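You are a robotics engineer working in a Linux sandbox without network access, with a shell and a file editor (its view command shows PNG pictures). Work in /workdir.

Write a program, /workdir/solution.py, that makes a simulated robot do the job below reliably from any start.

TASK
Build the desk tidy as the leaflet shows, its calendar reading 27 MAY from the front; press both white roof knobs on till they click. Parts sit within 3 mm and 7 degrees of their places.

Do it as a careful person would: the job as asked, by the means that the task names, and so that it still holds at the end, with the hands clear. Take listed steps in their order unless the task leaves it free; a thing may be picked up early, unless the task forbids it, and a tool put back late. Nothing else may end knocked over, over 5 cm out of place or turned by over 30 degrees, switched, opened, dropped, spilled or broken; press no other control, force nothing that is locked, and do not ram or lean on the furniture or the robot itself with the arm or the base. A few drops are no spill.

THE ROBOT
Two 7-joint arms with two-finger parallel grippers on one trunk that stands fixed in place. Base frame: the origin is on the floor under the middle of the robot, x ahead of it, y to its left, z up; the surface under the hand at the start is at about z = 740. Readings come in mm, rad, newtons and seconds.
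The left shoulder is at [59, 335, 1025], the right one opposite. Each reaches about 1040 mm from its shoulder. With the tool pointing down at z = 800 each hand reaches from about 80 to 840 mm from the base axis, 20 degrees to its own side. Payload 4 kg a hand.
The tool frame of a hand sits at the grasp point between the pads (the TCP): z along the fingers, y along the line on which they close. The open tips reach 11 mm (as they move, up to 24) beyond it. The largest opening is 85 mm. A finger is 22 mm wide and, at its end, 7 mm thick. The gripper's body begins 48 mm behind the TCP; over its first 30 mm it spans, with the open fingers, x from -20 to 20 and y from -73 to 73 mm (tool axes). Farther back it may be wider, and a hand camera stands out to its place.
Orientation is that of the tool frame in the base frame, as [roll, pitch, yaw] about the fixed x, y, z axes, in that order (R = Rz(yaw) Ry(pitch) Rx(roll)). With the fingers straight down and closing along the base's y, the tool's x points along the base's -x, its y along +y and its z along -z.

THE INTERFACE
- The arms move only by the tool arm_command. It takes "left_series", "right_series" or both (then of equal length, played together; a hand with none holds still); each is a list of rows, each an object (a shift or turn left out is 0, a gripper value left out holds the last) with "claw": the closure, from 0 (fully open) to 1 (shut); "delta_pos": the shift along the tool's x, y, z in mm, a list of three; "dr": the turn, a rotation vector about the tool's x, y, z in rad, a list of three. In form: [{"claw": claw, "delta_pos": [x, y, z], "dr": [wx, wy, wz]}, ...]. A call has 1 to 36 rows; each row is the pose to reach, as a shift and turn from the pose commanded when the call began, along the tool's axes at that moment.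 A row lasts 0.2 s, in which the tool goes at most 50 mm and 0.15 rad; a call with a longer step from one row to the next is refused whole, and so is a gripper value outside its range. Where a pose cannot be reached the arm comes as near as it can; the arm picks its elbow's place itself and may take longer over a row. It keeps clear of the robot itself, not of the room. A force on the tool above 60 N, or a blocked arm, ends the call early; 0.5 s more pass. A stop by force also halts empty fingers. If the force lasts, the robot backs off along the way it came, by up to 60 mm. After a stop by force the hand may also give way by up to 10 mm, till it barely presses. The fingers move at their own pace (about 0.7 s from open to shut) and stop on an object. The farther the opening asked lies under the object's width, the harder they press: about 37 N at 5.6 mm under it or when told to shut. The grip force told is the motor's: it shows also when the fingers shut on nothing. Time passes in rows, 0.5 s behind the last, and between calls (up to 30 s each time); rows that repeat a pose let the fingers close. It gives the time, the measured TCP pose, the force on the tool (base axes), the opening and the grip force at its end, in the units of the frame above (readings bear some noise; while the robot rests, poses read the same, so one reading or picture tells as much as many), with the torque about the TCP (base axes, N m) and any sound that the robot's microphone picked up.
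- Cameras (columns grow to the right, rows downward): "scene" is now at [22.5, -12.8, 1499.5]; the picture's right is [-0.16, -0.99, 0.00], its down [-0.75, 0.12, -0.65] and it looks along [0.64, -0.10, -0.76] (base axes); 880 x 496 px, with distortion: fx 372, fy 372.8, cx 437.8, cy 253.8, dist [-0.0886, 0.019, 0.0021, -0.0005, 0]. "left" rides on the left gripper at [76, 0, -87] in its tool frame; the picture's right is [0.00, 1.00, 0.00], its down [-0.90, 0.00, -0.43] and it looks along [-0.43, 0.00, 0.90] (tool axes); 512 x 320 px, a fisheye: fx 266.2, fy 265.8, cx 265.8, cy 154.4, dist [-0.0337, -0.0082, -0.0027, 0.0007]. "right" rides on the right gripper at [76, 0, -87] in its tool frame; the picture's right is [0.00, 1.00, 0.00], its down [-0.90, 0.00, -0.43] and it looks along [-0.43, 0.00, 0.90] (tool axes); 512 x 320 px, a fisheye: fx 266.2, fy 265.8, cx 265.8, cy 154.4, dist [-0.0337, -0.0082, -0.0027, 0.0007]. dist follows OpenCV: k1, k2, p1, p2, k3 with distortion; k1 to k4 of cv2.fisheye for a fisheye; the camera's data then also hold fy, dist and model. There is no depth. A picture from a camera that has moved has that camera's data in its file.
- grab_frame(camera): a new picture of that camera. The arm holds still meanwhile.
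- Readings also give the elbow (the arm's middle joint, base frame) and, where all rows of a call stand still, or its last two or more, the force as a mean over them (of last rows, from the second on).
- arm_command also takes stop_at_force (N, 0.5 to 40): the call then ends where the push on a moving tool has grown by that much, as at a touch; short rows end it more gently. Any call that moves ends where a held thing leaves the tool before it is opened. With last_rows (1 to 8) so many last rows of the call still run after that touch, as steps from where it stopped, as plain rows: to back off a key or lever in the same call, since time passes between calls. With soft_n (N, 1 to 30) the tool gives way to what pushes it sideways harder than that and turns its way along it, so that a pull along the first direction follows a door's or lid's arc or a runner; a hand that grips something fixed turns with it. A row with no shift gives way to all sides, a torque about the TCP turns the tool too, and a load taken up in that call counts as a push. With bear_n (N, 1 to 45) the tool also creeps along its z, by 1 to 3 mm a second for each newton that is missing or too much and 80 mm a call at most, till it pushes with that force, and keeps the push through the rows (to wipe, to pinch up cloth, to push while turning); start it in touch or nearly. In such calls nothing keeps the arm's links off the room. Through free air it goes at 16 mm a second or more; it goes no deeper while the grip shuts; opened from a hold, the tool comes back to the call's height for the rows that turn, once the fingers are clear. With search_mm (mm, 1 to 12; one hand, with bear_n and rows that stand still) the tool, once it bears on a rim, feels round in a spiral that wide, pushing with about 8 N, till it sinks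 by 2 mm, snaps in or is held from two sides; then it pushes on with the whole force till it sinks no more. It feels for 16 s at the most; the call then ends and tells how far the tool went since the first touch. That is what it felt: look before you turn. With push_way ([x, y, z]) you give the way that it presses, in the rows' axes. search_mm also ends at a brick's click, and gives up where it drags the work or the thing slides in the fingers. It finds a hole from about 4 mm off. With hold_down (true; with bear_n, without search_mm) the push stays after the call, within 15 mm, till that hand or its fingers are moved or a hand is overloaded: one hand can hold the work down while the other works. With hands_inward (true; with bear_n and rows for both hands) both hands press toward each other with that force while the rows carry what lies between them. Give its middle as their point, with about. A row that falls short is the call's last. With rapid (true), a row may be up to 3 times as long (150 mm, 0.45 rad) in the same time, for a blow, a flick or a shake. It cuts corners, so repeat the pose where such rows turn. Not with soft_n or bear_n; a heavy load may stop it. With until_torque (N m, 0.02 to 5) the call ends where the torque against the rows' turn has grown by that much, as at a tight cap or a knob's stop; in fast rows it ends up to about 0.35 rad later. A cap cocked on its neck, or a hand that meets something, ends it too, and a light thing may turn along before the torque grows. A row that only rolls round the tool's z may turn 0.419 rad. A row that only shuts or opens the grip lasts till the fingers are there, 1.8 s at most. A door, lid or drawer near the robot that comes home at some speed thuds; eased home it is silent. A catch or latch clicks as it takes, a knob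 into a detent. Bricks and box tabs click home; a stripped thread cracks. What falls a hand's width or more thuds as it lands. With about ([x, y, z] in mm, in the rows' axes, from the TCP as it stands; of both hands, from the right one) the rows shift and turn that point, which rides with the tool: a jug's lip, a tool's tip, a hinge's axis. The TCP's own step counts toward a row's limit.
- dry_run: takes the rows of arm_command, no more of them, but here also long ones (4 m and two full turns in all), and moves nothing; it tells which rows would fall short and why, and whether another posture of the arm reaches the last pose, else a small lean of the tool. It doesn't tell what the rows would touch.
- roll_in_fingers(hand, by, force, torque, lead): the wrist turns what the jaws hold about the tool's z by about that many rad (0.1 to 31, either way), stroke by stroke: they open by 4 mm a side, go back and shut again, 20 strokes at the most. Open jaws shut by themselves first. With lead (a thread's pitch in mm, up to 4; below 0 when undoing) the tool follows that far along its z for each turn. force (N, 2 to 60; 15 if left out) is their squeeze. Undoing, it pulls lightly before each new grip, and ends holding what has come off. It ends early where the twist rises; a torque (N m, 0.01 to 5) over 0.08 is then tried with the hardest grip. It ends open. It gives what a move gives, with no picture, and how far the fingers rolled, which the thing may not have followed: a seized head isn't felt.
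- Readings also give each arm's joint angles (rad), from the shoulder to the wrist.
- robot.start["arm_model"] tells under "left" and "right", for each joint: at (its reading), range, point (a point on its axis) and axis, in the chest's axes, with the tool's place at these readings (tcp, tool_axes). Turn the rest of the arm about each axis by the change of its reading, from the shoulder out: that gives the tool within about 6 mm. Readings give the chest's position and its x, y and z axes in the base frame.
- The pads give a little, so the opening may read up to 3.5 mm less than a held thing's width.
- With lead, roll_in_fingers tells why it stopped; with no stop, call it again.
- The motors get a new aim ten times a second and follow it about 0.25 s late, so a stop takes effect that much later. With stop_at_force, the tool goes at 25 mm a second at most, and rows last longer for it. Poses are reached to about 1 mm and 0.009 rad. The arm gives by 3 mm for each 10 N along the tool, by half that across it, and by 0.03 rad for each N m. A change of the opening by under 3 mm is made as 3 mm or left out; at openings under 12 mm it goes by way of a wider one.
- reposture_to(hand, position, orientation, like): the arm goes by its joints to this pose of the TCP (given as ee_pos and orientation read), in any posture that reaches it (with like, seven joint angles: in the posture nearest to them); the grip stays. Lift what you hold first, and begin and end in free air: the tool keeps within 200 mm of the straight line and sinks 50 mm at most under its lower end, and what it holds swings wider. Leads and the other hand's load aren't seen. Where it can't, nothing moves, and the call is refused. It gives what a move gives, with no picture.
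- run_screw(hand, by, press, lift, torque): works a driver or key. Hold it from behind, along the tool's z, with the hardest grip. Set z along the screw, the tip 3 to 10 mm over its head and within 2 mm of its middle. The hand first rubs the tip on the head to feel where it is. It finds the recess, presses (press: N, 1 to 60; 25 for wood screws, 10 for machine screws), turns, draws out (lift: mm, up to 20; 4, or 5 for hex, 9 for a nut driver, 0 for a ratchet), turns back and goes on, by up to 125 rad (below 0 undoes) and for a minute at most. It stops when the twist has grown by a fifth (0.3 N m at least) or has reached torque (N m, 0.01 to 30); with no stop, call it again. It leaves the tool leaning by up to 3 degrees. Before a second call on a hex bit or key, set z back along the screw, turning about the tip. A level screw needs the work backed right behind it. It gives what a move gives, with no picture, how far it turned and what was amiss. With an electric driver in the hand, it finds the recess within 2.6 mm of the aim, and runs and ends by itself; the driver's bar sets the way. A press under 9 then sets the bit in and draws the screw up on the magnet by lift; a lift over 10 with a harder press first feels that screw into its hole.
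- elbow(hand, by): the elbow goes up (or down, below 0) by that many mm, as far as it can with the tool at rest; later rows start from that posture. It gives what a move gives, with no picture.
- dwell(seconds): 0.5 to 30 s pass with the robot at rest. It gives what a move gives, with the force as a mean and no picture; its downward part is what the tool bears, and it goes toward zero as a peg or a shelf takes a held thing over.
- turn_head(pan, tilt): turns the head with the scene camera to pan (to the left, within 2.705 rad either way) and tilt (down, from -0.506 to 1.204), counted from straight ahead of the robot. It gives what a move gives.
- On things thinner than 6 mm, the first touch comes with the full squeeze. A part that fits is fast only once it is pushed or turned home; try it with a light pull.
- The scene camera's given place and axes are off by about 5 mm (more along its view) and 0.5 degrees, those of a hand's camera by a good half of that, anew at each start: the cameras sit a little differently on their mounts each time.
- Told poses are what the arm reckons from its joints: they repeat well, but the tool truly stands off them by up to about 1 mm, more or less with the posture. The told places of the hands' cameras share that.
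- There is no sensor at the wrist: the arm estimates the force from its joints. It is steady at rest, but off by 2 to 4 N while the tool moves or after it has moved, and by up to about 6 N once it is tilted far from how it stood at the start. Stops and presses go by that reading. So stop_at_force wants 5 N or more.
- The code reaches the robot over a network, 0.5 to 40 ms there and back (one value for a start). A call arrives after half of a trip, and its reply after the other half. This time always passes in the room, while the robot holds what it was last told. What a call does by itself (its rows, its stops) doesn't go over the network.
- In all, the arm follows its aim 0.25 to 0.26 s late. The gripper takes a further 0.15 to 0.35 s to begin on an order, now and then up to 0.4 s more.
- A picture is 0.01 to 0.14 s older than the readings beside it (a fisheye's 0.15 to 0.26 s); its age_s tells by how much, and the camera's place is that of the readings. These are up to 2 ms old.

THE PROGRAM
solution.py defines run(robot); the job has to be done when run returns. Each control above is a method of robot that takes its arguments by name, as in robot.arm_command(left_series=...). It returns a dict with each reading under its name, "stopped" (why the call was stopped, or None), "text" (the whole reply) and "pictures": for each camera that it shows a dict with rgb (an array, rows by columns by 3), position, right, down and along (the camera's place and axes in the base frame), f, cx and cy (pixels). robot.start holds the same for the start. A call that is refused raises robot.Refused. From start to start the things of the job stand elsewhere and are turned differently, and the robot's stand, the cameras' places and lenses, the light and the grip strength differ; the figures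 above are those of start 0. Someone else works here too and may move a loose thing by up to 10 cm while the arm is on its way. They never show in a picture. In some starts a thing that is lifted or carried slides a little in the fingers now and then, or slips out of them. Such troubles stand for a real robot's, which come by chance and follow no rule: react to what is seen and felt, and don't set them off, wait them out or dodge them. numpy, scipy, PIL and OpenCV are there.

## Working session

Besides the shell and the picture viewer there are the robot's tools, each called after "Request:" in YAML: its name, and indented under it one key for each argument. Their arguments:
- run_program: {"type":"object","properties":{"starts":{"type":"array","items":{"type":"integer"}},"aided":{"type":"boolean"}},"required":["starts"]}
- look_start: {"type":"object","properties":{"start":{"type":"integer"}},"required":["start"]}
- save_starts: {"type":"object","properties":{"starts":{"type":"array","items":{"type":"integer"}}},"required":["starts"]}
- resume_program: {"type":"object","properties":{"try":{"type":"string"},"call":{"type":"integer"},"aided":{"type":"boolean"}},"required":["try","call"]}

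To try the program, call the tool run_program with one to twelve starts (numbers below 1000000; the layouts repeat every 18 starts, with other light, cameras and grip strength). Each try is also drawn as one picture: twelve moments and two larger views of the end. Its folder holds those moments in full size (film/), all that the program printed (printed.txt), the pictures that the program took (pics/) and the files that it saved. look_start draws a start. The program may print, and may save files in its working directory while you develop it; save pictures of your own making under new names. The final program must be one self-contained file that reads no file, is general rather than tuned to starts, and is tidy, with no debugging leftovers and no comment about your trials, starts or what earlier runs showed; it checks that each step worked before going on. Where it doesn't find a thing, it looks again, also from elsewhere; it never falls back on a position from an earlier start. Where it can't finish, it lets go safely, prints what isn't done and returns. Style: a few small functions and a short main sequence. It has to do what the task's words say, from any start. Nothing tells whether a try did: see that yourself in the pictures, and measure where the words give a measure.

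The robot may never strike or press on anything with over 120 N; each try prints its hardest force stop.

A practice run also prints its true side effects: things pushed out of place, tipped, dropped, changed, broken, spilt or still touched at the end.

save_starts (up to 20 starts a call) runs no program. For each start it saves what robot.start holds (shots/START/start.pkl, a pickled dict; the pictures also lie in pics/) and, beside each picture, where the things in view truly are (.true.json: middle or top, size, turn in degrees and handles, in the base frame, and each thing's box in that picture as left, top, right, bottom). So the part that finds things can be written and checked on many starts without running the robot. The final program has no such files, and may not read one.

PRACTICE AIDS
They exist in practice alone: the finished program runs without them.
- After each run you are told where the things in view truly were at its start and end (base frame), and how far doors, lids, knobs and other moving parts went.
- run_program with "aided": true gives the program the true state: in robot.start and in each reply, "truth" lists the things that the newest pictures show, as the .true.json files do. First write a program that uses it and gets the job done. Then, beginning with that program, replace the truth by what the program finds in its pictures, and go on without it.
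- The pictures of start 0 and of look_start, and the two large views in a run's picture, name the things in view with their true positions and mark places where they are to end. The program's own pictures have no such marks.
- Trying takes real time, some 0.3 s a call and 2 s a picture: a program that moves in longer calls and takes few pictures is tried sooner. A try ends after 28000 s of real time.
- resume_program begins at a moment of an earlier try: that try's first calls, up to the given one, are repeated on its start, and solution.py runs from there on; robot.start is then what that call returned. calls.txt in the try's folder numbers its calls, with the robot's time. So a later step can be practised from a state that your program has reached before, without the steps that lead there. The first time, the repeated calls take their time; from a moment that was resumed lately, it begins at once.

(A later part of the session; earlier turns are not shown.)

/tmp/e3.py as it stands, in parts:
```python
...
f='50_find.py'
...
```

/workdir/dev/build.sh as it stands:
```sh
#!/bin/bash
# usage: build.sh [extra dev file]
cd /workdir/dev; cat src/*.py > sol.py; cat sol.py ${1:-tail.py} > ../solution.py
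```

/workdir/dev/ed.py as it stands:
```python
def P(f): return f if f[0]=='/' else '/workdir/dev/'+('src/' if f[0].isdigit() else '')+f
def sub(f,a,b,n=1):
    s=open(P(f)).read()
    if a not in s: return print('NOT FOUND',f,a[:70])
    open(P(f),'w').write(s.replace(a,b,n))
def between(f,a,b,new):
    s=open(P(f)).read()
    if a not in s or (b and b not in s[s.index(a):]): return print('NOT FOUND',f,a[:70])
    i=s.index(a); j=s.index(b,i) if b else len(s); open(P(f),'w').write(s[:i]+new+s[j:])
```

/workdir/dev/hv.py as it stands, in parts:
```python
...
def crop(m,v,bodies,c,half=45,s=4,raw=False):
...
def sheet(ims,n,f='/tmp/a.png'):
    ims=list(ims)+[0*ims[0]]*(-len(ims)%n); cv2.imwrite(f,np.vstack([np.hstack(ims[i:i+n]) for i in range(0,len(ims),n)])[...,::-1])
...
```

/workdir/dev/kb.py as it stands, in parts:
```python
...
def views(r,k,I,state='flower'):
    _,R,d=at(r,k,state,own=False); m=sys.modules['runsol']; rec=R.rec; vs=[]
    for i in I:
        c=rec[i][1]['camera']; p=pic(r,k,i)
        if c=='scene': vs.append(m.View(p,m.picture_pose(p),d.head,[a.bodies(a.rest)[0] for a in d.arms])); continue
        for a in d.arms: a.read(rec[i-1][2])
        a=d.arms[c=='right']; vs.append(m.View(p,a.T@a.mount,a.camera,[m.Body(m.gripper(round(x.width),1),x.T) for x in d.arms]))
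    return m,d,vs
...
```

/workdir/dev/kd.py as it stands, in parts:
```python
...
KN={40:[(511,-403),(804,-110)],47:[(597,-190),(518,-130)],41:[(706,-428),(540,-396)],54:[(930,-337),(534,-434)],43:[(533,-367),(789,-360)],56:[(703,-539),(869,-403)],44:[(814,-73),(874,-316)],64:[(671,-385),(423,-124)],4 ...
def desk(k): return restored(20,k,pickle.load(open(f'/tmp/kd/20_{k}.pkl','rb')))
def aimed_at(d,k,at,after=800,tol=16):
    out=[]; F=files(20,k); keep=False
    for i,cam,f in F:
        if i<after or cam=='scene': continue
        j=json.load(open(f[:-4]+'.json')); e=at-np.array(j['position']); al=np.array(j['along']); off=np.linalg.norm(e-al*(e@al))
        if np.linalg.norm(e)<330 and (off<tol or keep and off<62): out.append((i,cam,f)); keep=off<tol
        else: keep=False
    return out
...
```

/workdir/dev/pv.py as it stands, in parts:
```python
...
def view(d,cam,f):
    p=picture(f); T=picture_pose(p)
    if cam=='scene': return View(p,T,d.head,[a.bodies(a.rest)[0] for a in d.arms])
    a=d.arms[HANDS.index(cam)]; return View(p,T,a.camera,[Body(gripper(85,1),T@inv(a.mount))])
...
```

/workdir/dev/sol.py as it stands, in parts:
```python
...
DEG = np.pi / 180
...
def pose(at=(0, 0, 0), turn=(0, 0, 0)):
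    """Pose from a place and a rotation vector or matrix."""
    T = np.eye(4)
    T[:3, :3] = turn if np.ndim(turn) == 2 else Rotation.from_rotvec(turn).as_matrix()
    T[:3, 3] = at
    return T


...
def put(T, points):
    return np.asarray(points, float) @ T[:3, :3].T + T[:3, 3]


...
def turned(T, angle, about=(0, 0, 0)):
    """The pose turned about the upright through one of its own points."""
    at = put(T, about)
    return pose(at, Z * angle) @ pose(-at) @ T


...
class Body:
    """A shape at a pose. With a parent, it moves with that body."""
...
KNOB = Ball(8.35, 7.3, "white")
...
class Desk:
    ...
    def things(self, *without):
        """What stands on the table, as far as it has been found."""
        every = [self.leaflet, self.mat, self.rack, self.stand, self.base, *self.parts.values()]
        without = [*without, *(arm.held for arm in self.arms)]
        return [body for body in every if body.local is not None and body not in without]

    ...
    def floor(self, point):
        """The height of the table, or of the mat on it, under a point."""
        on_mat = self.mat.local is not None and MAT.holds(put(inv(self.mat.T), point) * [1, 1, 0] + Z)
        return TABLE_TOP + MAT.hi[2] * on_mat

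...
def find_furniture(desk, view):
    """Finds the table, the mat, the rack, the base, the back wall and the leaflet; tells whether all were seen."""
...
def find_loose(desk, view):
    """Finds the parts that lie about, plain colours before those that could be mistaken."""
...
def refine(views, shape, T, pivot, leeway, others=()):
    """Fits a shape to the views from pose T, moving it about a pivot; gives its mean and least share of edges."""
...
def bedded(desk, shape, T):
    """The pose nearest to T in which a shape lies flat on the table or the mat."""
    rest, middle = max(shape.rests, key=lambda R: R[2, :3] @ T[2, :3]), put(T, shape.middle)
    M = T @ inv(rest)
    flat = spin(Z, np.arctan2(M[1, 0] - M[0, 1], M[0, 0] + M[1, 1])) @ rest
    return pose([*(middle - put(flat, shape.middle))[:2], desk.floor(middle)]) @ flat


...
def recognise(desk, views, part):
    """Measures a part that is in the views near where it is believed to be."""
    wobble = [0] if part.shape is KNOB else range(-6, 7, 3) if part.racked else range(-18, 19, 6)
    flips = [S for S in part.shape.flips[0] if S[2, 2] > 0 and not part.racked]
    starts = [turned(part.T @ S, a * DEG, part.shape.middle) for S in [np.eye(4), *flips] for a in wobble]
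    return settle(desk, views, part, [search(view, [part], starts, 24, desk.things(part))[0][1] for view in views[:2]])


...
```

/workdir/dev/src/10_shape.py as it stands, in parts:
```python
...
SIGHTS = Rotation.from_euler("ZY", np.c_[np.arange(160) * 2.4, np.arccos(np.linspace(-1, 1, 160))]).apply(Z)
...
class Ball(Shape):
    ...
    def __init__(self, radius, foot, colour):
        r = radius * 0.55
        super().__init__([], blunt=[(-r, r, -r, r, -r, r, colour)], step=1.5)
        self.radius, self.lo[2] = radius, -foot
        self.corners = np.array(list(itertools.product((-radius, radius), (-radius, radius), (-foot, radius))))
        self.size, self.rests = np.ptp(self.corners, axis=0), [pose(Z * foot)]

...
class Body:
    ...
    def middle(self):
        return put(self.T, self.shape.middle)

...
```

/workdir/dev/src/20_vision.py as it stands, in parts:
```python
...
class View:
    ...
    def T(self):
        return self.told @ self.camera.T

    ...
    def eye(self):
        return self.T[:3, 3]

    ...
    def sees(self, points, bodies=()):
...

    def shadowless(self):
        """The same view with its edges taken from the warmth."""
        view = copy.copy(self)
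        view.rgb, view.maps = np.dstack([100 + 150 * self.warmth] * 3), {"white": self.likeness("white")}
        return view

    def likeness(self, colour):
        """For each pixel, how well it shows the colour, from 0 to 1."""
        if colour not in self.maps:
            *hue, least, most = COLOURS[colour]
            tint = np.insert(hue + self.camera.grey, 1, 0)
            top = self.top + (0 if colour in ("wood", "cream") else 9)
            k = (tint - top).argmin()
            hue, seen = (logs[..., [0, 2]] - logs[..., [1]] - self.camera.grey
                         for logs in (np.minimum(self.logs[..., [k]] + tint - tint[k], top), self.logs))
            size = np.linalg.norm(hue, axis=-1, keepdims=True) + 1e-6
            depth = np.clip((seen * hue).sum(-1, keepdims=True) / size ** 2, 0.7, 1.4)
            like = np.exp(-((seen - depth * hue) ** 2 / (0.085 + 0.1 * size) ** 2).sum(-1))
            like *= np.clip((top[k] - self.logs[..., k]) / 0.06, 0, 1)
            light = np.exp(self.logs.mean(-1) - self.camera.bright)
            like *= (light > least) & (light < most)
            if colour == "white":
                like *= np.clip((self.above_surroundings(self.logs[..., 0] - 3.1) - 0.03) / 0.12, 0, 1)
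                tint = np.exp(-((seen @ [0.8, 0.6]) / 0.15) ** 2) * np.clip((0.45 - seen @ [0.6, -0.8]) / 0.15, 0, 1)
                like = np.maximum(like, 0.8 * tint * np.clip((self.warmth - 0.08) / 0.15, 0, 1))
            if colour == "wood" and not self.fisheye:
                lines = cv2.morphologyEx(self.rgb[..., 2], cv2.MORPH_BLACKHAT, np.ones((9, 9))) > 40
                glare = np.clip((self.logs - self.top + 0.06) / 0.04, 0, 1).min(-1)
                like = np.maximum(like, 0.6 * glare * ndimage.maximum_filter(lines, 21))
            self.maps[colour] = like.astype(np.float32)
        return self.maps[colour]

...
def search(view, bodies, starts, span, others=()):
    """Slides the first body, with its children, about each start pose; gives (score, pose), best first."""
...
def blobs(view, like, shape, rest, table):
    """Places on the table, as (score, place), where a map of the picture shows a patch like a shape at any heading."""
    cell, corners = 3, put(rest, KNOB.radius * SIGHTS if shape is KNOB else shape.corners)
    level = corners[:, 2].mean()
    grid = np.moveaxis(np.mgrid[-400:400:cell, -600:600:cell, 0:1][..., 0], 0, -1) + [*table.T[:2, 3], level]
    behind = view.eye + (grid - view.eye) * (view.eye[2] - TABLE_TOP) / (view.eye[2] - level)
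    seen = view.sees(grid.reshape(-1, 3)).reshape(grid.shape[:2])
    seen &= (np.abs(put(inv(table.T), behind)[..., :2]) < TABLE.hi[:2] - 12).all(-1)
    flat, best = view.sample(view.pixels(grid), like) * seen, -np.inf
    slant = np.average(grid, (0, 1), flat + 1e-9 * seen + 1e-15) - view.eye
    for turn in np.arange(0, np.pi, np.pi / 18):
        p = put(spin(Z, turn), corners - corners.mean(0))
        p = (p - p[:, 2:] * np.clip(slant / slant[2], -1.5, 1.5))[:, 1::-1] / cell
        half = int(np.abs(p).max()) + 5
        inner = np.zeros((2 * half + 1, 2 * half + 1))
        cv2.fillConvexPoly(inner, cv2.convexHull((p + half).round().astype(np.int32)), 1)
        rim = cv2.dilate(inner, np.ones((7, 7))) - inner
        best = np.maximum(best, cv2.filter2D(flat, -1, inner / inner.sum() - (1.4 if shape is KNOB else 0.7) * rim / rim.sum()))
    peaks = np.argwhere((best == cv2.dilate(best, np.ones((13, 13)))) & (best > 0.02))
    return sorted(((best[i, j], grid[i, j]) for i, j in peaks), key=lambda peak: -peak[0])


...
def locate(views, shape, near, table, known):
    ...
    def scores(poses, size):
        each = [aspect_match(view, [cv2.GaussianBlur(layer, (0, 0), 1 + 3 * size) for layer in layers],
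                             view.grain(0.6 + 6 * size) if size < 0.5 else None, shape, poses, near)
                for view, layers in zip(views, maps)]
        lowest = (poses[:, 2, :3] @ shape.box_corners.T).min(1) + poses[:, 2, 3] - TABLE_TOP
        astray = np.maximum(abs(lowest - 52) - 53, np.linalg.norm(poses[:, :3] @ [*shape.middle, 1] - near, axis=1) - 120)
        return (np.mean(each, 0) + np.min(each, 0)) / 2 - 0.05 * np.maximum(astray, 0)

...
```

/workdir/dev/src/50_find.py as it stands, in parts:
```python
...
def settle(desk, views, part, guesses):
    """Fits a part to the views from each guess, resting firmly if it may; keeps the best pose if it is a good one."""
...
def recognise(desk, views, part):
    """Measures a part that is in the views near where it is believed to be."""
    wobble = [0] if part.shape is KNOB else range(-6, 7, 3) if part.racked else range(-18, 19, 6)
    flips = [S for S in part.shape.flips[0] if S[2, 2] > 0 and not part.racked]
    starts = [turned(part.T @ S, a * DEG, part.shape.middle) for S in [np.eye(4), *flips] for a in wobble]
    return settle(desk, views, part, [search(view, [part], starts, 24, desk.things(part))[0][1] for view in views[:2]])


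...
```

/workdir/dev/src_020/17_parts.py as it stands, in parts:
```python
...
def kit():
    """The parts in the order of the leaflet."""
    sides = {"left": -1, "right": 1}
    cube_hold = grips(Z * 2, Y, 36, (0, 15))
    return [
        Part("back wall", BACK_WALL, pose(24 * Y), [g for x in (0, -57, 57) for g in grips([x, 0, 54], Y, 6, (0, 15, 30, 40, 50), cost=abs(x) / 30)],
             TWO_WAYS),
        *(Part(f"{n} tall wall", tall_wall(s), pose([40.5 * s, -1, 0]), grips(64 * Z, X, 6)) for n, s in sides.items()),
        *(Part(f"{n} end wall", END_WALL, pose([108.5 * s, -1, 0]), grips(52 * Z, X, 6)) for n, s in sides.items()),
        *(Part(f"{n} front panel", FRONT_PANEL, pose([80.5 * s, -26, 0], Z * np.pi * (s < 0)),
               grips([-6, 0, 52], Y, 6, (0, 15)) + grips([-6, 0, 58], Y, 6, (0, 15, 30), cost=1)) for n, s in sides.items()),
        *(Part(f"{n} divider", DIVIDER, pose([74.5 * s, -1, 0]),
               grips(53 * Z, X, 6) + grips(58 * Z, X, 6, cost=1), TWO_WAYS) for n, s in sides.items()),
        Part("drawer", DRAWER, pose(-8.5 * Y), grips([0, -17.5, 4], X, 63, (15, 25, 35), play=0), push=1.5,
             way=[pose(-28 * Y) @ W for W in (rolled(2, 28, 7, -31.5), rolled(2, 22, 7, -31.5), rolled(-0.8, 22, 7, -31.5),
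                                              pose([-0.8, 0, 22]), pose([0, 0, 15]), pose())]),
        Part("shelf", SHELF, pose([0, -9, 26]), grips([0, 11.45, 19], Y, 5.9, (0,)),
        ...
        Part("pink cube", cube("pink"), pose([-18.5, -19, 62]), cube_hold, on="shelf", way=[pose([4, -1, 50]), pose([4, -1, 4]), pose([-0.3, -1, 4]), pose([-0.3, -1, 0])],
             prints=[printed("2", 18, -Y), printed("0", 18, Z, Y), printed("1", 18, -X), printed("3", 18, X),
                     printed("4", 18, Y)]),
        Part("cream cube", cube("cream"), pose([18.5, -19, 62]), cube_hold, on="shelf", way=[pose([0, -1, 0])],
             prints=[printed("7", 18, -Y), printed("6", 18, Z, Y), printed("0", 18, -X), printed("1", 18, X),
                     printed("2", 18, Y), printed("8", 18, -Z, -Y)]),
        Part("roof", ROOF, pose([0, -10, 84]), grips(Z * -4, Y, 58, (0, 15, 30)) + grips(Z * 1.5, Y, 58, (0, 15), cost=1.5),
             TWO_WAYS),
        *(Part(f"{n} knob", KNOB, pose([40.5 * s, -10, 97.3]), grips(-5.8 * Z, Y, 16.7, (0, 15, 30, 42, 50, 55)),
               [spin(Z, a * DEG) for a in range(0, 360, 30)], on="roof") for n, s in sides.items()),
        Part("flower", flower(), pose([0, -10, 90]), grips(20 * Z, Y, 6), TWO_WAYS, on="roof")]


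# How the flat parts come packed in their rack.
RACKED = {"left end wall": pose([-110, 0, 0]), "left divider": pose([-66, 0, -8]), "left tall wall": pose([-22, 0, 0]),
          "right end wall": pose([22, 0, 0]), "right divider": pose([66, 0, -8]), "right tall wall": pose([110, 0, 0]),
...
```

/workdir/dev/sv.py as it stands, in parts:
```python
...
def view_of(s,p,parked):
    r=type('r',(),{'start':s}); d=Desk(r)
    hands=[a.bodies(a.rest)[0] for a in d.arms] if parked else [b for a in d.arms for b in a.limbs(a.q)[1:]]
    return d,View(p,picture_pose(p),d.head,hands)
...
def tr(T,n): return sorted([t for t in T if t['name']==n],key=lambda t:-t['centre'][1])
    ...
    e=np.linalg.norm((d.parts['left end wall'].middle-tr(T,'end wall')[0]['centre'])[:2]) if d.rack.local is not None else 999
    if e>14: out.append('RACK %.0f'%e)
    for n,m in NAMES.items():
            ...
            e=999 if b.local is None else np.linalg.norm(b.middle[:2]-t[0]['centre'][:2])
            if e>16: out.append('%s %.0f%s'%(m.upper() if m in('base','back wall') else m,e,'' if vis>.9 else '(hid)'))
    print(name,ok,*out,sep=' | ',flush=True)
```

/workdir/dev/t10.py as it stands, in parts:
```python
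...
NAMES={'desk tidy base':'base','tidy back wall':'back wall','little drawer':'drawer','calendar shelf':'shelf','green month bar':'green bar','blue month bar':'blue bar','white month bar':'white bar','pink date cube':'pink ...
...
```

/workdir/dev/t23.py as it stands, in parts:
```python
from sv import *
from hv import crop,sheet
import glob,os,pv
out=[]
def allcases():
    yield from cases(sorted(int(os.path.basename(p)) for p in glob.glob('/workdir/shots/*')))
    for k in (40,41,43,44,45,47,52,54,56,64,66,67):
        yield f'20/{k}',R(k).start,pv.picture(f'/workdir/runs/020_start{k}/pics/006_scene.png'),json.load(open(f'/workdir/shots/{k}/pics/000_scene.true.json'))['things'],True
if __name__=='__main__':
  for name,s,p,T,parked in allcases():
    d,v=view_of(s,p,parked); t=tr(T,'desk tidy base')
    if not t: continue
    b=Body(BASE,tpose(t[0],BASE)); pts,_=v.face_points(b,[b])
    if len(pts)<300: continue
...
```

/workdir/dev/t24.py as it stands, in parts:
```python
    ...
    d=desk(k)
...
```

```bash
cd /workdir/dev; cat hv.py | head -40; cat > t26.py <<'E'
from kd import *
ims=[]
for k,idx in ((43,0),(64,0),(41,0),(44,1),(47,0),(54,0)):
    d=desk(k); xy=KN[k][idx]; T0=pose(np.r_[xy,d.floor(np.r_[xy,0])+7.3]); p=d.parts['left knob']; p.local=T0; d.parts['right knob'].local=None
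    fs=aimed_at(d,k,T0[:3,3])[:2]; vs=[view(d,*f[1:]) for f in fs]
    recognise(d,vs,p); T=p.T
    for name,ws in (('rgb',vs),('warm',[v.shadowless() for v in vs])):
        for lee in (5,0.1):
            U=T if lee>1 else bedded(d,KNOB,T)
            r=refine(ws,KNOB,U,U,[5,5,lee,0,0,0],d.things(p)); print(k,name,lee,round(r.edges,2),r.T[:3,3])
        for w in ws: ims.append(crop(sol,w,[Body(KNOB,r.T)],r.T[:3,3],22,5,False))
sheet(ims,8)
E
rm -f /tmp/a.png; python3 t26.py
```

```text
# hv.py run start part upto: overlays of held measurements (own solution)
from rp import *
import tv
def crop(m,v,bodies,c,half=45,s=4,raw=False):
    u=v.pixels(c[None])[0]; x0,y0=int(u[0]-half),int(u[1]-half)
    im=np.clip(v.rgb,0,255).astype(np.uint8); im=cv2.copyMakeBorder(im,200,200,200,200,0)[y0+200:y0+200+2*half,x0+200:x0+200+2*half]
    if im.shape[:2]!=(2*half,2*half): return np.zeros((2*half*s,2*half*s,3),np.uint8)
    g=min(3,200/max(np.percentile(im,97),1)); im=np.clip(im*max(g,1),0,255).astype(np.uint8)
    im=cv2.resize(im,None,fx=s,fy=s,interpolation=cv2.INTER_CUBIC)
    for b in [] if raw else bodies:
        e=v.edge_points(b,bodies)
        if len(e):
            for p in v.pixels(m.put(b.T,e[:,:3])): cv2.circle(im,(int((p[0]-x0+.5)*s),int((p[1]-y0+.5)*s)),1,(255,0,0) if b is bodies[0] else (0,255,0),-1)
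    return im
def sheet(ims,n,f='/tmp/a.png'):
    ims=list(ims)+[0*ims[0]]*(-len(ims)%n); cv2.imwrite(f,np.vstack([np.hstack(ims[i:i+n]) for i in range(0,len(ims),n)])[...,::-1])
def helds(r,k,name,upto,own=True):
    m,R,d=at(r,k,name,upto,own); mh=m.measure_held; out=[]
    def hook(desk,arm,views):
        mh(desk,arm,views); p=arm.held
        for v in views:
            w=copy.copy(v); w.loads=()
            out.append(crop(m,w,[m.Body(p.shape,v.hands[desk.arms.index(arm)].T@p.local),*[m.Body(b.shape,b.T) for b in desk.tidy()]],p.middle))
    import copy
    m.measure_held=hook; go(m,d,name); return out
if __name__=='__main__':
    sheet(helds(int(sys.argv[1]),int(sys.argv[2]),sys.argv[3],int(sys.argv[4])),4)
43 rgb 5 0.69 [ 531.29 -360.61  753.78]
43 rgb 0.1 0.69 [ 531.02 -360.65  753.3 ]
43 warm 5 0.94 [ 532.37 -360.19  756.02]
43 warm 0.1 0.68 [ 530.5  -360.58  753.3 ]
64 rgb 5 0.75 [ 665.12 -380.46  754.58]
64 rgb 0.1 0.71 [ 664.46 -379.88  753.31]
64 warm 5 0.82 [ 666.21 -381.24  756.54]
64 warm 0.1 0.66 [ 664.05 -379.62  753.31]
41 rgb 5 0.96 [ 701.76 -419.82  754.15]
41 rgb 0.1 0.98 [ 701.47 -420.15  753.32]
41 warm 5 0.69 [ 701.9  -419.3   754.79]
41 warm 0.1 0.68 [ 700.97 -420.44  753.3 ]
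44 rgb 5 0.69 [ 863.1  -316.56  747.86]
44 rgb 0.1 0.75 [ 862.92 -316.79  747.31]
44 warm 5 0.61 [ 862.78 -316.13  748.23]
44 warm 0.1 0.55 [ 862.52 -316.86  747.3 ]
47 rgb 5 0.96 [ 595.91 -187.11  754.38]
47 rgb 0.1 0.95 [ 595.49 -187.64  753.32]
47 warm 5 0.84 [ 596.42 -186.86  755.45]
47 warm 0.1 0.7 [ 595.54 -187.94  753.3 ]
54 rgb 5 0.64 [ 928.82 -331.55  747.14]
54 rgb 0.1 0.64 [ 928.8  -331.54  747.3 ]
54 warm 5 1.0 [ 928.53 -331.48  748.91]
54 warm 0.1 0.92 [ 928.61 -331.44  747.31]
```

View /tmp/a.png

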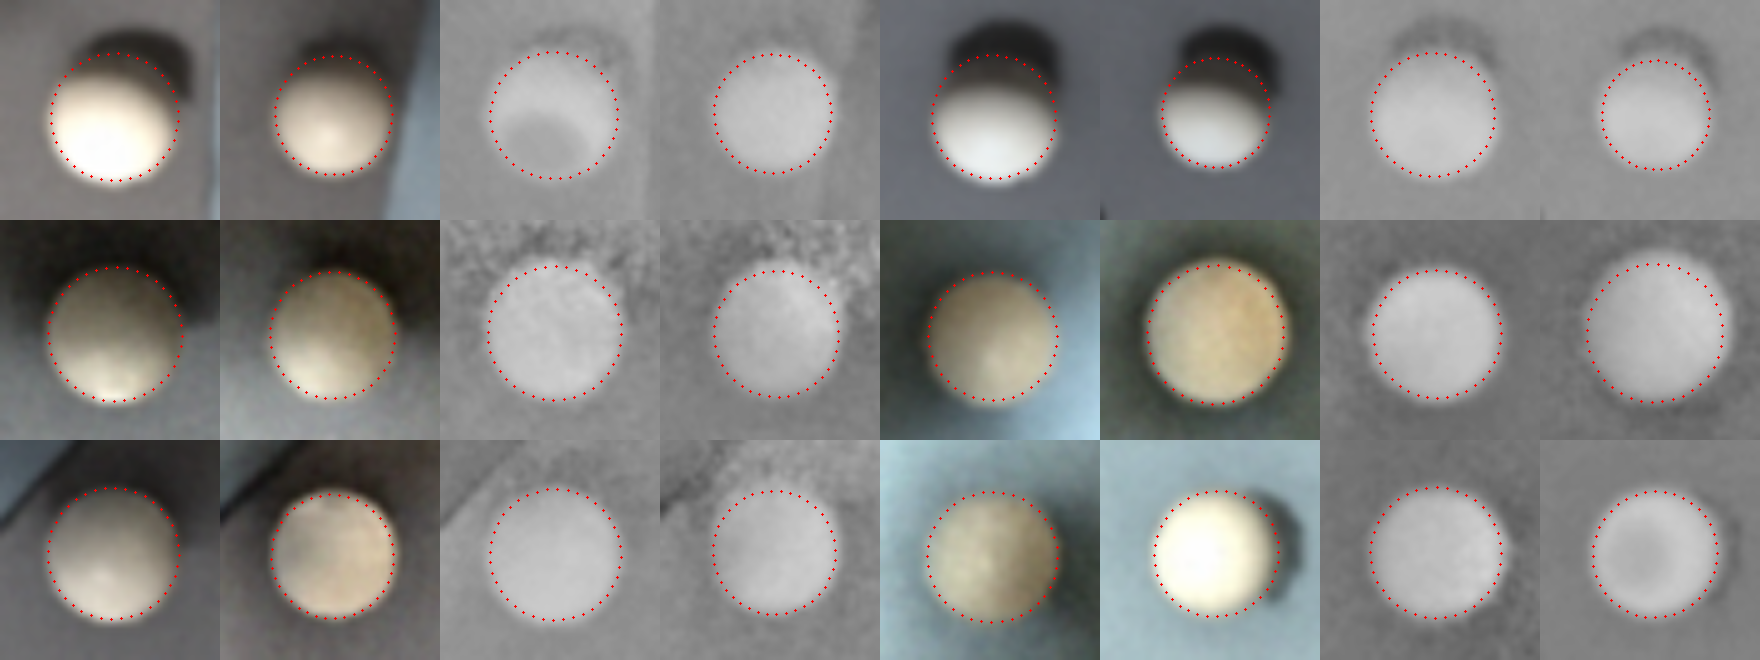

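```bash
cd /workdir/dev; python3 - <<'E'
from ed import *
between('20_vision.py','    def shadowless(self):','    def likeness(','''    def shadowless(self):
        """The same view with its edges taken from the warmth, less the rim that blur adds to bright things."""
        view, shade = copy.copy(self), 100 + 75 * (self.warmth + cv2.erode(self.warmth, np.ones((3, 3))))
        view.rgb, view.maps = np.dstack([shade] * 3), {"white": self.likeness("white")}
        return view

''')
sub('50_find.py','''    starts = [turned(part.T @ S, a * DEG, part.shape.middle) for S in [np.eye(4), *flips] for a in wobble]
    return settle(desk, views, part, [search(view, [part], starts, 24, desk.things(part))[0][1] for view in views[:2]])''',
'''    starts = [turned(part.T @ S, a * DEG, part.shape.middle) for S in [np.eye(4), *flips] for a in wobble]
    newest = [view.shadowless() if part.shape is KNOB else view for view in views[:2]]
    return settle(desk, views, part, [search(view, [part], starts, 24, desk.things(part))[0][1] for view in newest])''')
E
./build.sh; python3 t26.py | grep warm; (python3 t24.py 0 > /tmp/o0 & python3 t24.py 1 > /tmp/o1; wait); cat /tmp/o0 /tmp/o1 | sed 's/\[(.*)\]//' | cut -c1-170
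```

```text
43 warm 5 0.89 [ 531.4  -360.45  754.53]
43 warm 0.1 0.79 [ 530.84 -360.72  753.3 ]
64 warm 5 0.88 [ 664.58 -380.22  753.88]
64 warm 0.1 0.88 [ 664.26 -379.99  753.31]
41 warm 5 0.98 [ 701.98 -419.59  754.12]
41 warm 0.1 0.92 [ 701.6  -419.91  753.3 ]
44 warm 5 0.69 [ 862.12 -317.3   745.95]
44 warm 0.1 0.66 [ 862.4  -316.51  747.29]
47 warm 5 0.9 [ 596.04 -187.25  754.23]
47 warm 0.1 0.89 [ 595.6  -187.76  753.31]
54 warm 5 0.75 [ 928.89 -331.6   746.68]
54 warm 0.1 0.76 [ 928.92 -331.47  747.3 ]
40 913 True [0.61 0.57 0.74] [ 515.74 -399.37  747.29]  | off: False [0.11 0.   0.05]
40 945 True [0.8  0.75 0.74] [ 803.8  -105.49  743.43]  | off: False [0.19 0.12 0.67]
41 925 True [0.93 0.88 0.66] [ 701.58 -419.92  753.3 ]  | off: False [0.   0.   0.38]
41 956 True [0.93 0.93 0.7 ] [ 538.88 -390.33  753.29]  | off: False [0. 0. 0.]
43 871 True [0.79 0.65 0.68] [ 530.84 -360.71  753.3 ]  | off: False [0.16 0.15 0.17]
43 902 True [0.76 0.75 0.71] [ 781.21 -357.28  747.3 ]  | off: False [0.06 0.03 0.02]
44 864 True [0.8  0.6  0.66] [804.74 -74.39 747.29]  | off: False [0.09 0.03 0.  ]
44 897 True [0.66 0.33 0.66] [ 862.39 -316.51  747.29]  | off: False [0.   0.   0.04]
45 913 True [0.71 0.42 0.73] [ 444.52 -265.82  747.31]  | off: False [0.09 0.   0.32]
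45 947 False [0.54 0.47 0.75] [ 332.97 -172.95  747.29]  | off: False [0. 0. 0.]
47 978 True [0.89 0.78 0.63] [ 595.57 -187.76  753.31]  | off: False [0.21 0.17 0.01]
47 1017 False [0.49 0.42 0.73] [ 517.32 -128.6   747.29]  | off: False [0.21 0.17 0.07]
54 965 True [0.76 0.68 0.42] [ 928.93 -331.46  747.3 ]  | off: False [0.11 0.07 0.  ]
54 971 True [0.8  0.62 0.39] [ 928.75 -331.76  747.28]  | off: False [0.12 0.   0.  ]
54 983 False [0.59 0.17 0.4 ] [ 928.44 -331.21  747.3 ]  | off: False [0.09 0.   0.  ]
54 1270 True [0.84 0.68 0.39] [ 928.68 -331.63  747.28]  | off: False [0.12 0.   0.  ]
54 1276 False [0.51 0.42 0.44] [ 928.68 -332.01  747.29]  | off: False [0.1 0.  0. ]
56 847 True [0.85 0.8  0.79] [ 704.34 -535.95  747.3 ]  | off: False [0.12 0.06 0.  ]
56 879 True [0.78 0.55 0.61] [ 869.38 -401.99  747.3 ]  | off: False [0. 0. 0.]
64 877 True [0.89 0.88 0.69] [ 664.25 -379.99  753.31]  | off: False [0.25 0.23 0.01]
64 883 False [0.5  0.   0.38] [ 663.81 -380.42  753.3 ]  | off: False [0.   0.   0.02]
64 961 False [0.19 0.12 0.02] [ 686.45 -343.91  753.3 ]  | off: False [0.2  0.05 0.29]
64 1304 False [0.34 0.33 0.88] [ 419.09 -124.29  747.3 ]  | off: False [0.22 0.   0.6 ]
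64 1314 False [0.49 0.47 0.75] [ 420.68 -124.13  747.29]  | off: False [0.   0.   0.01]
66 894 True [0.85 0.85 0.84] [1042.85 -430.59  744.9 ]  | off: False [0. 0. 0.]
66 900 True [0.81 0.7  0.84] [1041.82 -431.34  747.29]  | off: False [0. 0. 0.]
66 906 True [0.8  0.7  0.83] [1041.71 -431.37  747.3 ]  | off: False [0. 0. 0.]
66 912 True [0.71 0.7  0.86] [1041.78 -430.1   747.29]  | off: False [0. 0. 0.]
66 918 True [0.76 0.7  0.85] [1042.21 -431.49  747.29]  | off: False [0.01 0.   0.01]
```

```bash
cd /workdir/dev; python3 - <<'E'
from ed import *
between('20_vision.py','    def shadowless(self):','    def likeness(','''    def shadowless(self):
        """The same view with its edges taken from the warmth, weighted so that blur does not shift them."""
        view, blue = copy.copy(self), self.rgb[..., 2] + 4
        shade = 100 + 150 * np.expm1(self.warmth) * blue / cv2.GaussianBlur(blue, (0, 0), 5)
        view.rgb, view.maps = np.dstack([shade] * 3), {"white": self.likeness("white")}
        return view

''')
E
./build.sh; python3 t26.py | grep warm; (python3 t24.py 0 > /tmp/o0 & python3 t24.py 1 > /tmp/o1; wait); cat /tmp/o0 /tmp/o1 | sed 's/\[(.*)\]//' | cut -c1-170
```

```text
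43 warm 5 0.84 [ 531.46 -360.42  754.19]
43 warm 0.1 0.69 [ 531.09 -360.66  753.3 ]
64 warm 5 0.94 [ 665.07 -380.48  754.6 ]
64 warm 0.1 0.91 [ 664.44 -379.9   753.31]
41 warm 5 1.0 [ 701.62 -419.93  753.79]
41 warm 0.1 1.0 [ 701.45 -420.15  753.32]
44 warm 5 0.77 [ 862.75 -316.99  746.85]
44 warm 0.1 0.72 [ 863.06 -316.81  747.3 ]
47 warm 5 1.0 [ 596.01 -187.11  754.46]
47 warm 0.1 1.0 [ 595.66 -187.67  753.32]
54 warm 5 0.85 [ 928.61 -331.52  747.45]
54 warm 0.1 0.85 [ 928.63 -331.52  747.31]
40 913 True [0.81 0.7  0.74] [ 515.33 -399.6   747.31]  | off: False [0.1  0.   0.11]
40 945 True [0.84 0.82 0.74] [ 803.94 -108.13  747.3 ]  | off: False [0.18 0.12 0.7 ]
41 925 True [1.   1.   0.66] [ 701.44 -420.15  753.32]  | off: False [0.18 0.15 0.03]
41 956 True [0.93 0.93 0.71] [ 538.78 -390.32  753.29]  | off: False [0.04 0.03 0.  ]
43 871 True [0.69 0.53 0.67] [ 531.09 -360.67  753.3 ]  | off: False [0.15 0.15 0.  ]
43 902 True [0.96 0.93 0.71] [ 781.39 -357.48  747.3 ]  | off: False [0.06 0.05 0.13]
44 864 True [0.74 0.47 0.66] [804.77 -74.22 747.29]  | off: False [0.09 0.   0.  ]
44 897 True [0.74 0.5  0.65] [ 863.07 -316.82  747.31]  | off: False [0.03 0.03 0.04]
45 913 True [0.86 0.72 0.73] [ 444.39 -265.77  747.3 ]  | off: False [0.09 0.   0.41]
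45 947 True [0.75 0.65 0.75] [ 332.86 -172.91  747.29]  | off: False [0.05 0.   0.01]
47 978 True [1.   1.   0.63] [ 595.66 -187.67  753.32]  | off: False [0.24 0.2  0.01]
47 1017 True [0.79 0.75 0.73] [ 517.18 -128.99  747.3 ]  | off: False [0.31 0.2  0.1 ]
54 965 True [0.85 0.7  0.42] [ 928.63 -331.52  747.3 ]  | off: False [0.23 0.17 0.  ]
54 971 True [0.84 0.75 0.39] [ 928.72 -331.9   747.27]  | off: False [0.14 0.   0.  ]
54 983 True [0.75 0.5  0.4 ] [ 928.62 -331.92  747.27]  | off: False [0.11 0.   0.  ]
54 1270 True [0.8  0.6  0.39] [ 928.67 -331.42  747.26]  | off: False [0.11 0.   0.  ]
54 1276 True [0.62 0.57 0.44] [ 928.5  -331.7   747.27]  | off: False [0.06 0.   0.  ]
56 847 True [0.88 0.82 0.79] [ 704.31 -535.92  747.3 ]  | off: False [0.14 0.   0.  ]
56 879 True [0.95 0.95 0.61] [ 869.33 -402.2   747.28]  | off: False [0.06 0.   0.01]
64 877 True [0.9  0.88 0.69] [ 664.43 -379.89  753.31]  | off: False [0.12 0.12 0.  ]
64 883 False [0.46 0.   0.38] [ 663.7  -380.37  753.3 ]  | off: False [0.   0.   0.03]
64 961 False [0.   0.   0.13] [ 677.  -403.   753.3]  | off: False [0.19 0.03 0.29]
64 1304 True [0.59 0.57 0.87] [ 419.87 -124.13  747.29]  | off: False [0.32 0.   0.57]
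64 1314 False [0.45 0.38 0.75] [ 420.87 -124.18  747.31]  | off: False [0.   0.   0.01]
66 894 True [0.79 0.72 0.83] [1041.49 -431.48  747.29]  | off: False [0. 0. 0.]
66 900 True [0.79 0.75 0.84] [1041.67 -431.25  747.29]  | off: False [0. 0. 0.]
66 906 True [0.94 0.88 0.83] [1042.69 -430.59  744.99]  | off: False [0. 0. 0.]
66 912 True [0.84 0.68 0.86] [1041.53 -430.35  747.29]  | off: False [0. 0. 0.]
66 918 True [0.77 0.72 0.84] [1041.81 -431.48  747.28]  | off: False [0.03 0.   0.01]
```

```bash
cd /workdir/dev; sed -i 's/box_corners/hull/g' src/*.py; grep -l box_corners *.py | tr '\n' ' '; python3 - <<'E'
from ed import *
sub('10_shape.py','''        self.size, self.rests = np.ptp(self.corners, axis=0), [pose(Z * foot)]''','''        self.hull, self.size, self.rests = radius * SIGHTS, np.ptp(self.corners, axis=0), [pose(Z * foot)]''')
sub('20_vision.py','KNOB.radius * SIGHTS if shape is KNOB else shape.corners','shape.hull if shape is KNOB else shape.corners')
sub('17_parts.py','(0, 15, 30, 42, 50, 55)),','(0, 15, 30, 42, 50, 55, 58)),')
E
./build.sh; cat > t27.py <<'E'
from sv import *
import t23
for i,(name,s,p,T,parked) in enumerate(t23.allcases()):
    if i%2!=int(sys.argv[1]): continue
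    d,v=view_of(s,p,parked)
    ok=find_furniture(d,v); out=[]
    if ok: find_loose(d,v)
    ew=tr(T,'end wall')
    e=np.linalg.norm((d.parts['left end wall'].middle-ew[0]['centre'])[:2]) if d.rack.local is not None and ew else 999
    if e>14 and len(ew)>1: out.append('RACK %.0f'%e)
    for n,m in NAMES.items():
        b=d.base if m=='base' else d.parts[m]; t=tr(T,n)
        if t:
            vis=v.sees(put(pose(t[0]['centre']),np.r_[AXES,-AXES]*15)).mean()
            e=999 if b.local is None else np.linalg.norm(b.middle[:2]-t[0]['centre'][:2])
            if e>16: out.append('%s %.0f%s'%(m.upper() if m in('base','back wall') else m,e,'' if vis>.9 else '(hid)'))
    kn=[None if d.parts[n].local is None else d.parts[n].T[:2,3].round().astype(int).tolist() for n in('left knob','right knob')]
    print(name,int(name.split('/')[-1])%18,ok,*out,kn,sep=' | ',flush=True)
E
(python3 t27.py 0 > /tmp/o0 2>&1 & python3 t27.py 1 > /tmp/o1 2>&1; wait); cat /tmp/o0 /tmp/o1 | sort -t'|' -k2,2n | cut -c1-150
```

```text
sol.py 
Still running in the background as job /tmp/bash_jobs.1000/dfac0ced1f1c (pid 11661).
```

```bash
cat /tmp/o0 /tmp/o1 | sort -t'|' -k2,2n | cut -c1-150
```

```text
0 | 0 | True | [[543, -436], [991, -375]]
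108 | 0 | True | blue bar 219(hid) | [[925, -290], [545, -437]]
126 | 0 | True | shelf 364 | blue bar 835(hid) | white bar 140(hid) | [[544, -434], [942, -331]]
216 | 0 | True | blue bar 17 | [[538, -437], [946, -341]]
234 | 0 | True | blue bar 22(hid) | [[551, -438], [1035, -356]]
252 | 0 | True | RACK 15 | drawer 18 | shelf 16 | blue bar 23(hid) | white bar 26 | [[539, -453], [937, -349]]
54 | 0 | True | [[537, -441], [977, -565]]
1 | 1 | True | [[490, -514], [607, -450]]
109 | 1 | True | drawer 225(hid) | [[602, -452], [492, -518]]
127 | 1 | True | drawer 16 | [[612, -439], [496, -503]]
217 | 1 | True | drawer 222(hid) | [[494, -516], [737, -320]]
235 | 1 | True | drawer 17 | pink cube 17 | [[603, -460], [486, -518]]
253 | 1 | True | [[616, -442], [507, -506]]
110 | 2 | True | [[695, -539], [859, -403]]
128 | 2 | True | green bar 999(hid) | [[703, -539], [760, -385]]
2 | 2 | True | green bar 999(hid) | [[994, -451], [716, -553]]
200 | 2 | True | green bar 999(hid) | [[879, -410], [756, -467]]
218 | 2 | True | green bar 999(hid) | [[855, -554], [873, -416]]
236 | 2 | True | green bar 999(hid) | [[712, -541], [765, -369]]
254 | 2 | True | RACK 18 | BASE 16 | BACK WALL 16 | drawer 16 | shelf 19 | green bar 999(hid) | blue bar 17 | white bar 21 | pink cube 18 | [[704, -56
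56 | 2 | True | [[995, -534], [721, -539]]
111 | 3 | True | white bar 629 | [[448, -150], [447, 14]]
129 | 3 | True | white bar 595 | [[447, -141], [942, -164]]
201 | 3 | True | [[433, -146], [438, 17]]
219 | 3 | True | RACK 15 | BASE 231 | BACK WALL 130 | white bar 999 | [[439, -138], [569, 210]]
237 | 3 | True | BASE 155 | BACK WALL 121 | [[449, -147], [789, -107]]
3 | 3 | True | drawer 74 | shelf 346 | green bar 21 | pink cube 17 | [[440, -161], [444, 3]]
112 | 4 | True | RACK 14 | drawer 505 | shelf 524(hid) | white bar 347 | [[822, -100], [522, -397]]
130 | 4 | True | drawer 649 | shelf 518(hid) | white bar 20(hid) | [[818, -118], [519, -414]]
202 | 4 | True | drawer 447 | shelf 523(hid) | pink cube 17(hid) | [[523, -404], [990, -393]]
220 | 4 | True | drawer 441 | shelf 532(hid) | [[516, -411], [807, -110]]
238 | 4 | True | drawer 461 | shelf 523(hid) | [[523, -403], [822, -111]]
4 | 4 | True | drawer 519 | shelf 258(hid) | pink cube 609(hid) | [[514, -404], [813, -110]]
40 | 4 | True | drawer 443 | shelf 265(hid) | white bar 999(hid) | [[807, -108], [512, -405]]
113 | 5 | True | [[548, -387], [718, -420]]
131 | 5 | True | [[716, -425], [550, -396]]
203 | 5 | True | [[539, -392], [706, -425]]
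221 | 5 | True | RACK 16 | BACK WALL 18 | drawer 18 | shelf 20 | green bar 17 | blue bar 20 | white bar 20 | pink cube 16 | [[549, -377], [712, -406]]
239 | 5 | True | white bar 67(hid) | [[541, -395], [708, -425]]
41 | 5 | True | RACK 48 | white bar 108 | [[544, -394], [711, -425]]
5 | 5 | True | drawer 19 | shelf 20 | green bar 16 | blue bar 17 | white bar 20 | [[541, -406], [711, -441]]
114 | 6 | True | [[576, -311], [1006, -414]]
132 | 6 | True | drawer 17 | shelf 19 | green bar 18 | white bar 19 | [[577, -323], [764, -139]]
204 | 6 | True | drawer 285(hid) | [[763, -126], [889, -255]]
222 | 6 | True | drawer 592(hid) | shelf 661(hid) | [[764, -123], [577, -306]]
240 | 6 | True | drawer 226(hid) | shelf 196(hid) | [[572, -295], [765, -116]]
6 | 6 | True | drawer 234(hid) | shelf 187(hid) | [[767, -129], [902, -280]]
115 | 7 | True | [[534, -358], [787, -360]]
133 | 7 | True | [[920, -277], [920, -277]]
205 | 7 | True | [[533, -363], [790, -359]]
223 | 7 | True | [[528, -347], [784, -330]]
241 | 7 | True | [[791, -364], [533, -363]]
43 | 7 | True | green bar 16 | [[532, -377], [789, -370]]
7 | 7 | True | [[920, -438], [537, -373]]
116 | 8 | True | drawer 20 | shelf 26 | green bar 999(hid) | blue bar 19 | white bar 25 | [[817, -89], [799, -340]]
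134 | 8 | True | white bar 488 | [[527, -313], [480, -340]]
206 | 8 | True | green bar 999(hid) | [[812, -67], [766, -284]]
224 | 8 | True | shelf 19 | green bar 19 | white bar 20 | [[978, -232], [821, -84]]
242 | 8 | True | shelf 16 | green bar 16 | white bar 17 | [[878, -331], [809, -80]]
44 | 8 | True | RACK 16 | [[821, -64], [978, -175]]
8 | 8 | True | [[820, -69], [926, -207]]
117 | 9 | True | [[446, -266], [336, -173]]
135 | 9 | True | drawer 699 | shelf 504(hid) | [[444, -264], [336, -173]]
207 | 9 | True | [[451, -266], [339, -174]]
225 | 9 | True | [[444, -279], [329, -184]]
243 | 9 | True | [[438, -266], [328, -173]]
45 | 9 | True | [[446, -268], [333, -174]]
9 | 9 | True | [[441, -279], [328, -182]]
10 | 10 | True | [[676, -380], [427, -116]]
100 | 10 | True | [[911, -344], [426, -126]]
118 | 10 | True | [[671, -384], [429, -123]]
136 | 10 | True | [[661, -390], [423, -131]]
208 | 10 | True | [[675, -386], [432, -125]]
226 | 10 | True | [[665, -387], [420, -124]]
244 | 10 | True | white bar 187 | [[662, -383], [421, -124]]
64 | 10 | True | [[668, -384], [423, -125]]
101 | 11 | True | drawer 303(hid) | shelf 224 | [[598, -200], [519, -138]]
11 | 11 | True | drawer 313(hid) | [[600, -188], [523, -130]]
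119 | 11 | True | drawer 305(hid) | [[601, -184], [522, -125]]
137 | 11 | True | [[607, -190], [521, -129]]
209 | 11 | True | [[598, -186], [519, -126]]
227 | 11 | True | [[607, -184], [529, -125]]
245 | 11 | True | [[604, -187], [527, -127]]
47 | 11 | True | [[592, -187], [518, -126]]
102 | 12 | True | BACK WALL 16 | white bar 511 | pink cube 19 | [[546, -422], [573, -378]]
12 | 12 | True | BASE 336 | BACK WALL 253(hid) | [[1062, -426], [954, -378]]
120 | 12 | True | drawer 18 | green bar 18 | white bar 16 | pink cube 21 | [[1037, -566], [1066, -432]]
138 | 12 | True | RACK 37 | [[971, -393], [790, -353]]
210 | 12 | True | BASE 285 | BACK WALL 258(hid) | pink cube 17(hid) | [[945, -392], [1063, -440]]
228 | 12 | True | BACK WALL 16 | drawer 16 | green bar 16 | pink cube 19 | [[965, -395], [1074, -442]]
246 | 12 | True | [[1052, -425], [1052, -425]]
66 | 12 | True | BASE 298 | BACK WALL 257 | drawer 347(hid) | [[1063, -438], [890, -379]]
103 | 13 | True | white bar 140(hid) | [[765, 413], [765, 413]]
121 | 13 | True | white bar 168(hid) | [[576, -340], None]
13 | 13 | True | [[757, -122], [1027, 331]]
139 | 13 | True | drawer 156 | white bar 62(hid) | [[755, -135], [740, -117]]
211 | 13 | True | white bar 155(hid) | [[755, -122], [832, -267]]
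229 | 13 | True | white bar 45(hid) | [[735, -116], [820, -95]]
247 | 13 | True | white bar 158(hid) | [[1017, 412], [952, -189]]
67 | 13 | True | drawer 339 | shelf 316 | white bar 181(hid) | [[585, -330], [804, 514]]
104 | 14 | True | white bar 450 | [[540, -345], [741, -362]]
122 | 14 | True | BASE 281 | BACK WALL 266 | [[553, -351], [756, -365]]
14 | 14 | True | BASE 310 | BACK WALL 270(hid) | [[547, -344], [751, -363]]
212 | 14 | True | BASE 410 | BACK WALL 271 | [[549, -346], [755, -363]]
230 | 14 | True | white bar 524 | [[551, -334], [754, -352]]
248 | 14 | True | [[554, -340], [756, -355]]
105 | 15 | True | RACK 83 | [[490, -376], [751, 147]]
123 | 15 | True | drawer 334 | white bar 301(hid) | pink cube 449(hid) | [[482, -376], [670, -397]]
15 | 15 | True | [[493, -383], [810, -233]]
213 | 15 | True | [[1024, -495], [1024, -495]]
231 | 15 | True | pink cube 430(hid) | [[493, -381], [894, -362]]
249 | 15 | True | pink cube 442(hid) | [[492, -375], [567, -455]]
106 | 16 | True | white bar 652(hid) | [[603, -214], [690, -428]]
124 | 16 | True | white bar 79(hid) | pink cube 98(hid) | [[604, -213], [691, -425]]
16 | 16 | True | RACK 14 | drawer 111 | white bar 668(hid) | pink cube 119(hid) | [[614, -208], [694, -413]]
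214 | 16 | True | drawer 96 | white bar 265(hid) | pink cube 96(hid) | [[942, 439], [689, -426]]
232 | 16 | True | RACK 16 | BACK WALL 17 | shelf 328 | white bar 63(hid) | pink cube 46(hid) | [[608, -200], [691, -409]]
250 | 16 | False | RACK 999 | BASE 999 | BACK WALL 999 | drawer 999 | shelf 999 | green bar 999 | blue bar 999 | white bar 999(hid) | pink cube 999(hi
52 | 16 | True | white bar 120(hid) | [[601, -208], [679, -412]]
107 | 17 | True | drawer 238(hid) | shelf 161(hid) | [[633, -344], [656, -236]]
125 | 17 | True | drawer 201(hid) | shelf 21(hid) | [[655, -235], [636, -342]]
17 | 17 | True | drawer 135 | shelf 150(hid) | [[659, -233], [985, -261]]
215 | 17 | True | drawer 999(hid) | shelf 137(hid) | [[638, -343], [651, -233]]
233 | 17 | True | white bar 366(hid) | [[650, -240], [1018, -267]]
251 | 17 | True | drawer 999(hid) | shelf 138(hid) | [[657, -238], [634, -344]]
```

```bash
cd /workdir; ls runs | sed 's/_start/ /' | awk '{a[$1]=a[$1]" "$2} END{for(k in a)print k":"a[k]}' | sort; for r in runs/01[2-9]*; do ls $r/pics | grep scene | sed -n 2p | tr '\n' ' '; done; echo; cat dev/t10.py | head -30; head -c 600 shots/40/pics/000_scene.true.json
```

```text
002: 1
003: 4
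004: 1
005: 4
006: 1
007: 17 5 6
008: 0 1 10 11 2 3 4 5 6 7 8 9
009: 12 2 3 7
010: 2 3 7
011: 0 1 5
012: 0 1 5
013: 0 1 5 6 7 8
014: 0 1 12 2 3 5 7 9
015: 18 19 20 21 22 23 24 25 26 27
018: 28 29 30 31
019: 32 33 34 35 36 37 38 39 42 46 48 49
020: 40 41 43 44 45 47 52 54 56 64 66 67
000_scene.png 000_scene.png 000_scene.png 000_scene.png 000_scene.png 000_scene.png 000_scene.png 000_scene.png 000_scene.png 000_scene.png 000_scene.png 000_scene.png 000_scene.png 000_scene.png 000_scene.png 000_scene.png 000_scene.png 000_scene.png 000_scene.png 000_scene.png 000_scene.png 000_scene.png 000_scene.png 000_scene.png 000_scene.png 000_scene.png 000_scene.png 000_scene.png 000_scene.png 000_scene.png 000_scene.png 000_scene.png 000_scene.png 000_scene.png 000_scene.png 000_scene.png 000_scene.png 000_scene.png 000_scene.png 000_scene.png 000_scene.png 000_scene.png 000_scene.png 
from tv import *
import sol
class R:
    def __init__(s,k): s.start=pickle.load(open(f'/workdir/shots/{k}/start.pkl','rb'))
NAMES={'desk tidy base':'base','tidy back wall':'back wall','little drawer':'drawer','calendar shelf':'shelf','green month bar':'green bar','blue month bar':'blue bar','white month bar':'white bar','pink date cube':'pink cube','cream date cube':'cream cube'}
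if __name__=='__main__':
  ims=[]
  for k in KS:
    t0=time.time(); D=data(k); d=Desk(R(k)); v=mk(D['scene'][0],d.head); v.own=[a.bodies(a.rest)[0] for a in d.arms]
    ok=find_furniture(d,v); find_loose(d,v)
    print(k,ok,d.table.T[:2,3].round(),twist(d.head.T)[:3].round(),'leaf',(d.leaflet.T[:2,3]-d.table.T[:2,3]).round(),round(heading(d.leaflet.T)/DEG),'rack',(d.parts['left end wall'].middle-truth(D,'end wall')[0]['centre'])[:2].round(),end=' ')
    for n,m in NAMES.items():
        b=d.base if m=='base' else d.parts[m]; t=truth(D,n)
        if t: print(m[:4],'none' if b.local is None else '%.0f,%.0f'%(np.linalg.norm(b.middle[:2]-t[0]['centre'][:2]),(heading(b.T)/DEG-t[0]['yaw']+45)%90-45),end='; ')
    print([d.parts[n].middle[:2].round().tolist() if d.parts[n].local is not None else None for n in ('roof','cream cube','left knob','right knob')],'%.0fs'%(time.time()-t0))
    ims.append(draw(v,d.things()+[d.table],s=2)[300:750,350:1550])
    pickle.dump({n:b.local for n,b in [*d.parts.items(),*((n,getattr(d,n)) for n in 'table leaflet mat rack stand base'.split())]},open(f'/tmp/lay{k}.pkl','wb'))
  for i in range(3): save(f'/tmp/a{i}.png',grid(ims[4*i:4*i+4],1) if 0 else grid([im[:,200:1100] for im in ims[4*i:4*i+4]],2))
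{"time_s": 0.0, "things": [{"name": "desk tidy base", "centre": [624.0, 13.0, 746.0], "size": [260.0, 92.0, 13.0], "yaw": -81.0, "tilt": 0, "foot_top_z": [740.0, 753.0], "box": [392, 232, 493, 270]}, {"name": "tidy back wall", "centre": [786.0, 60.0, 783.0], "size": [247.0, 6.0, 78.0], "yaw": -78.0, "tilt": 0, "foot_top_z": [744.0, 822.0], "box": [383, 183, 470, 212]}, {"name": "tall inner wall", "centre": [745.0, 372.0, 798.0], "size": [12.0, 76.0, 108.0], "yaw": -84.0, "tilt": 0, "foot_top_z": [744.0, 852.0], "box": [308, 184, 323, 221]}, {"name": "tall inner wall", "centre": [759.0, 246.0, 
```

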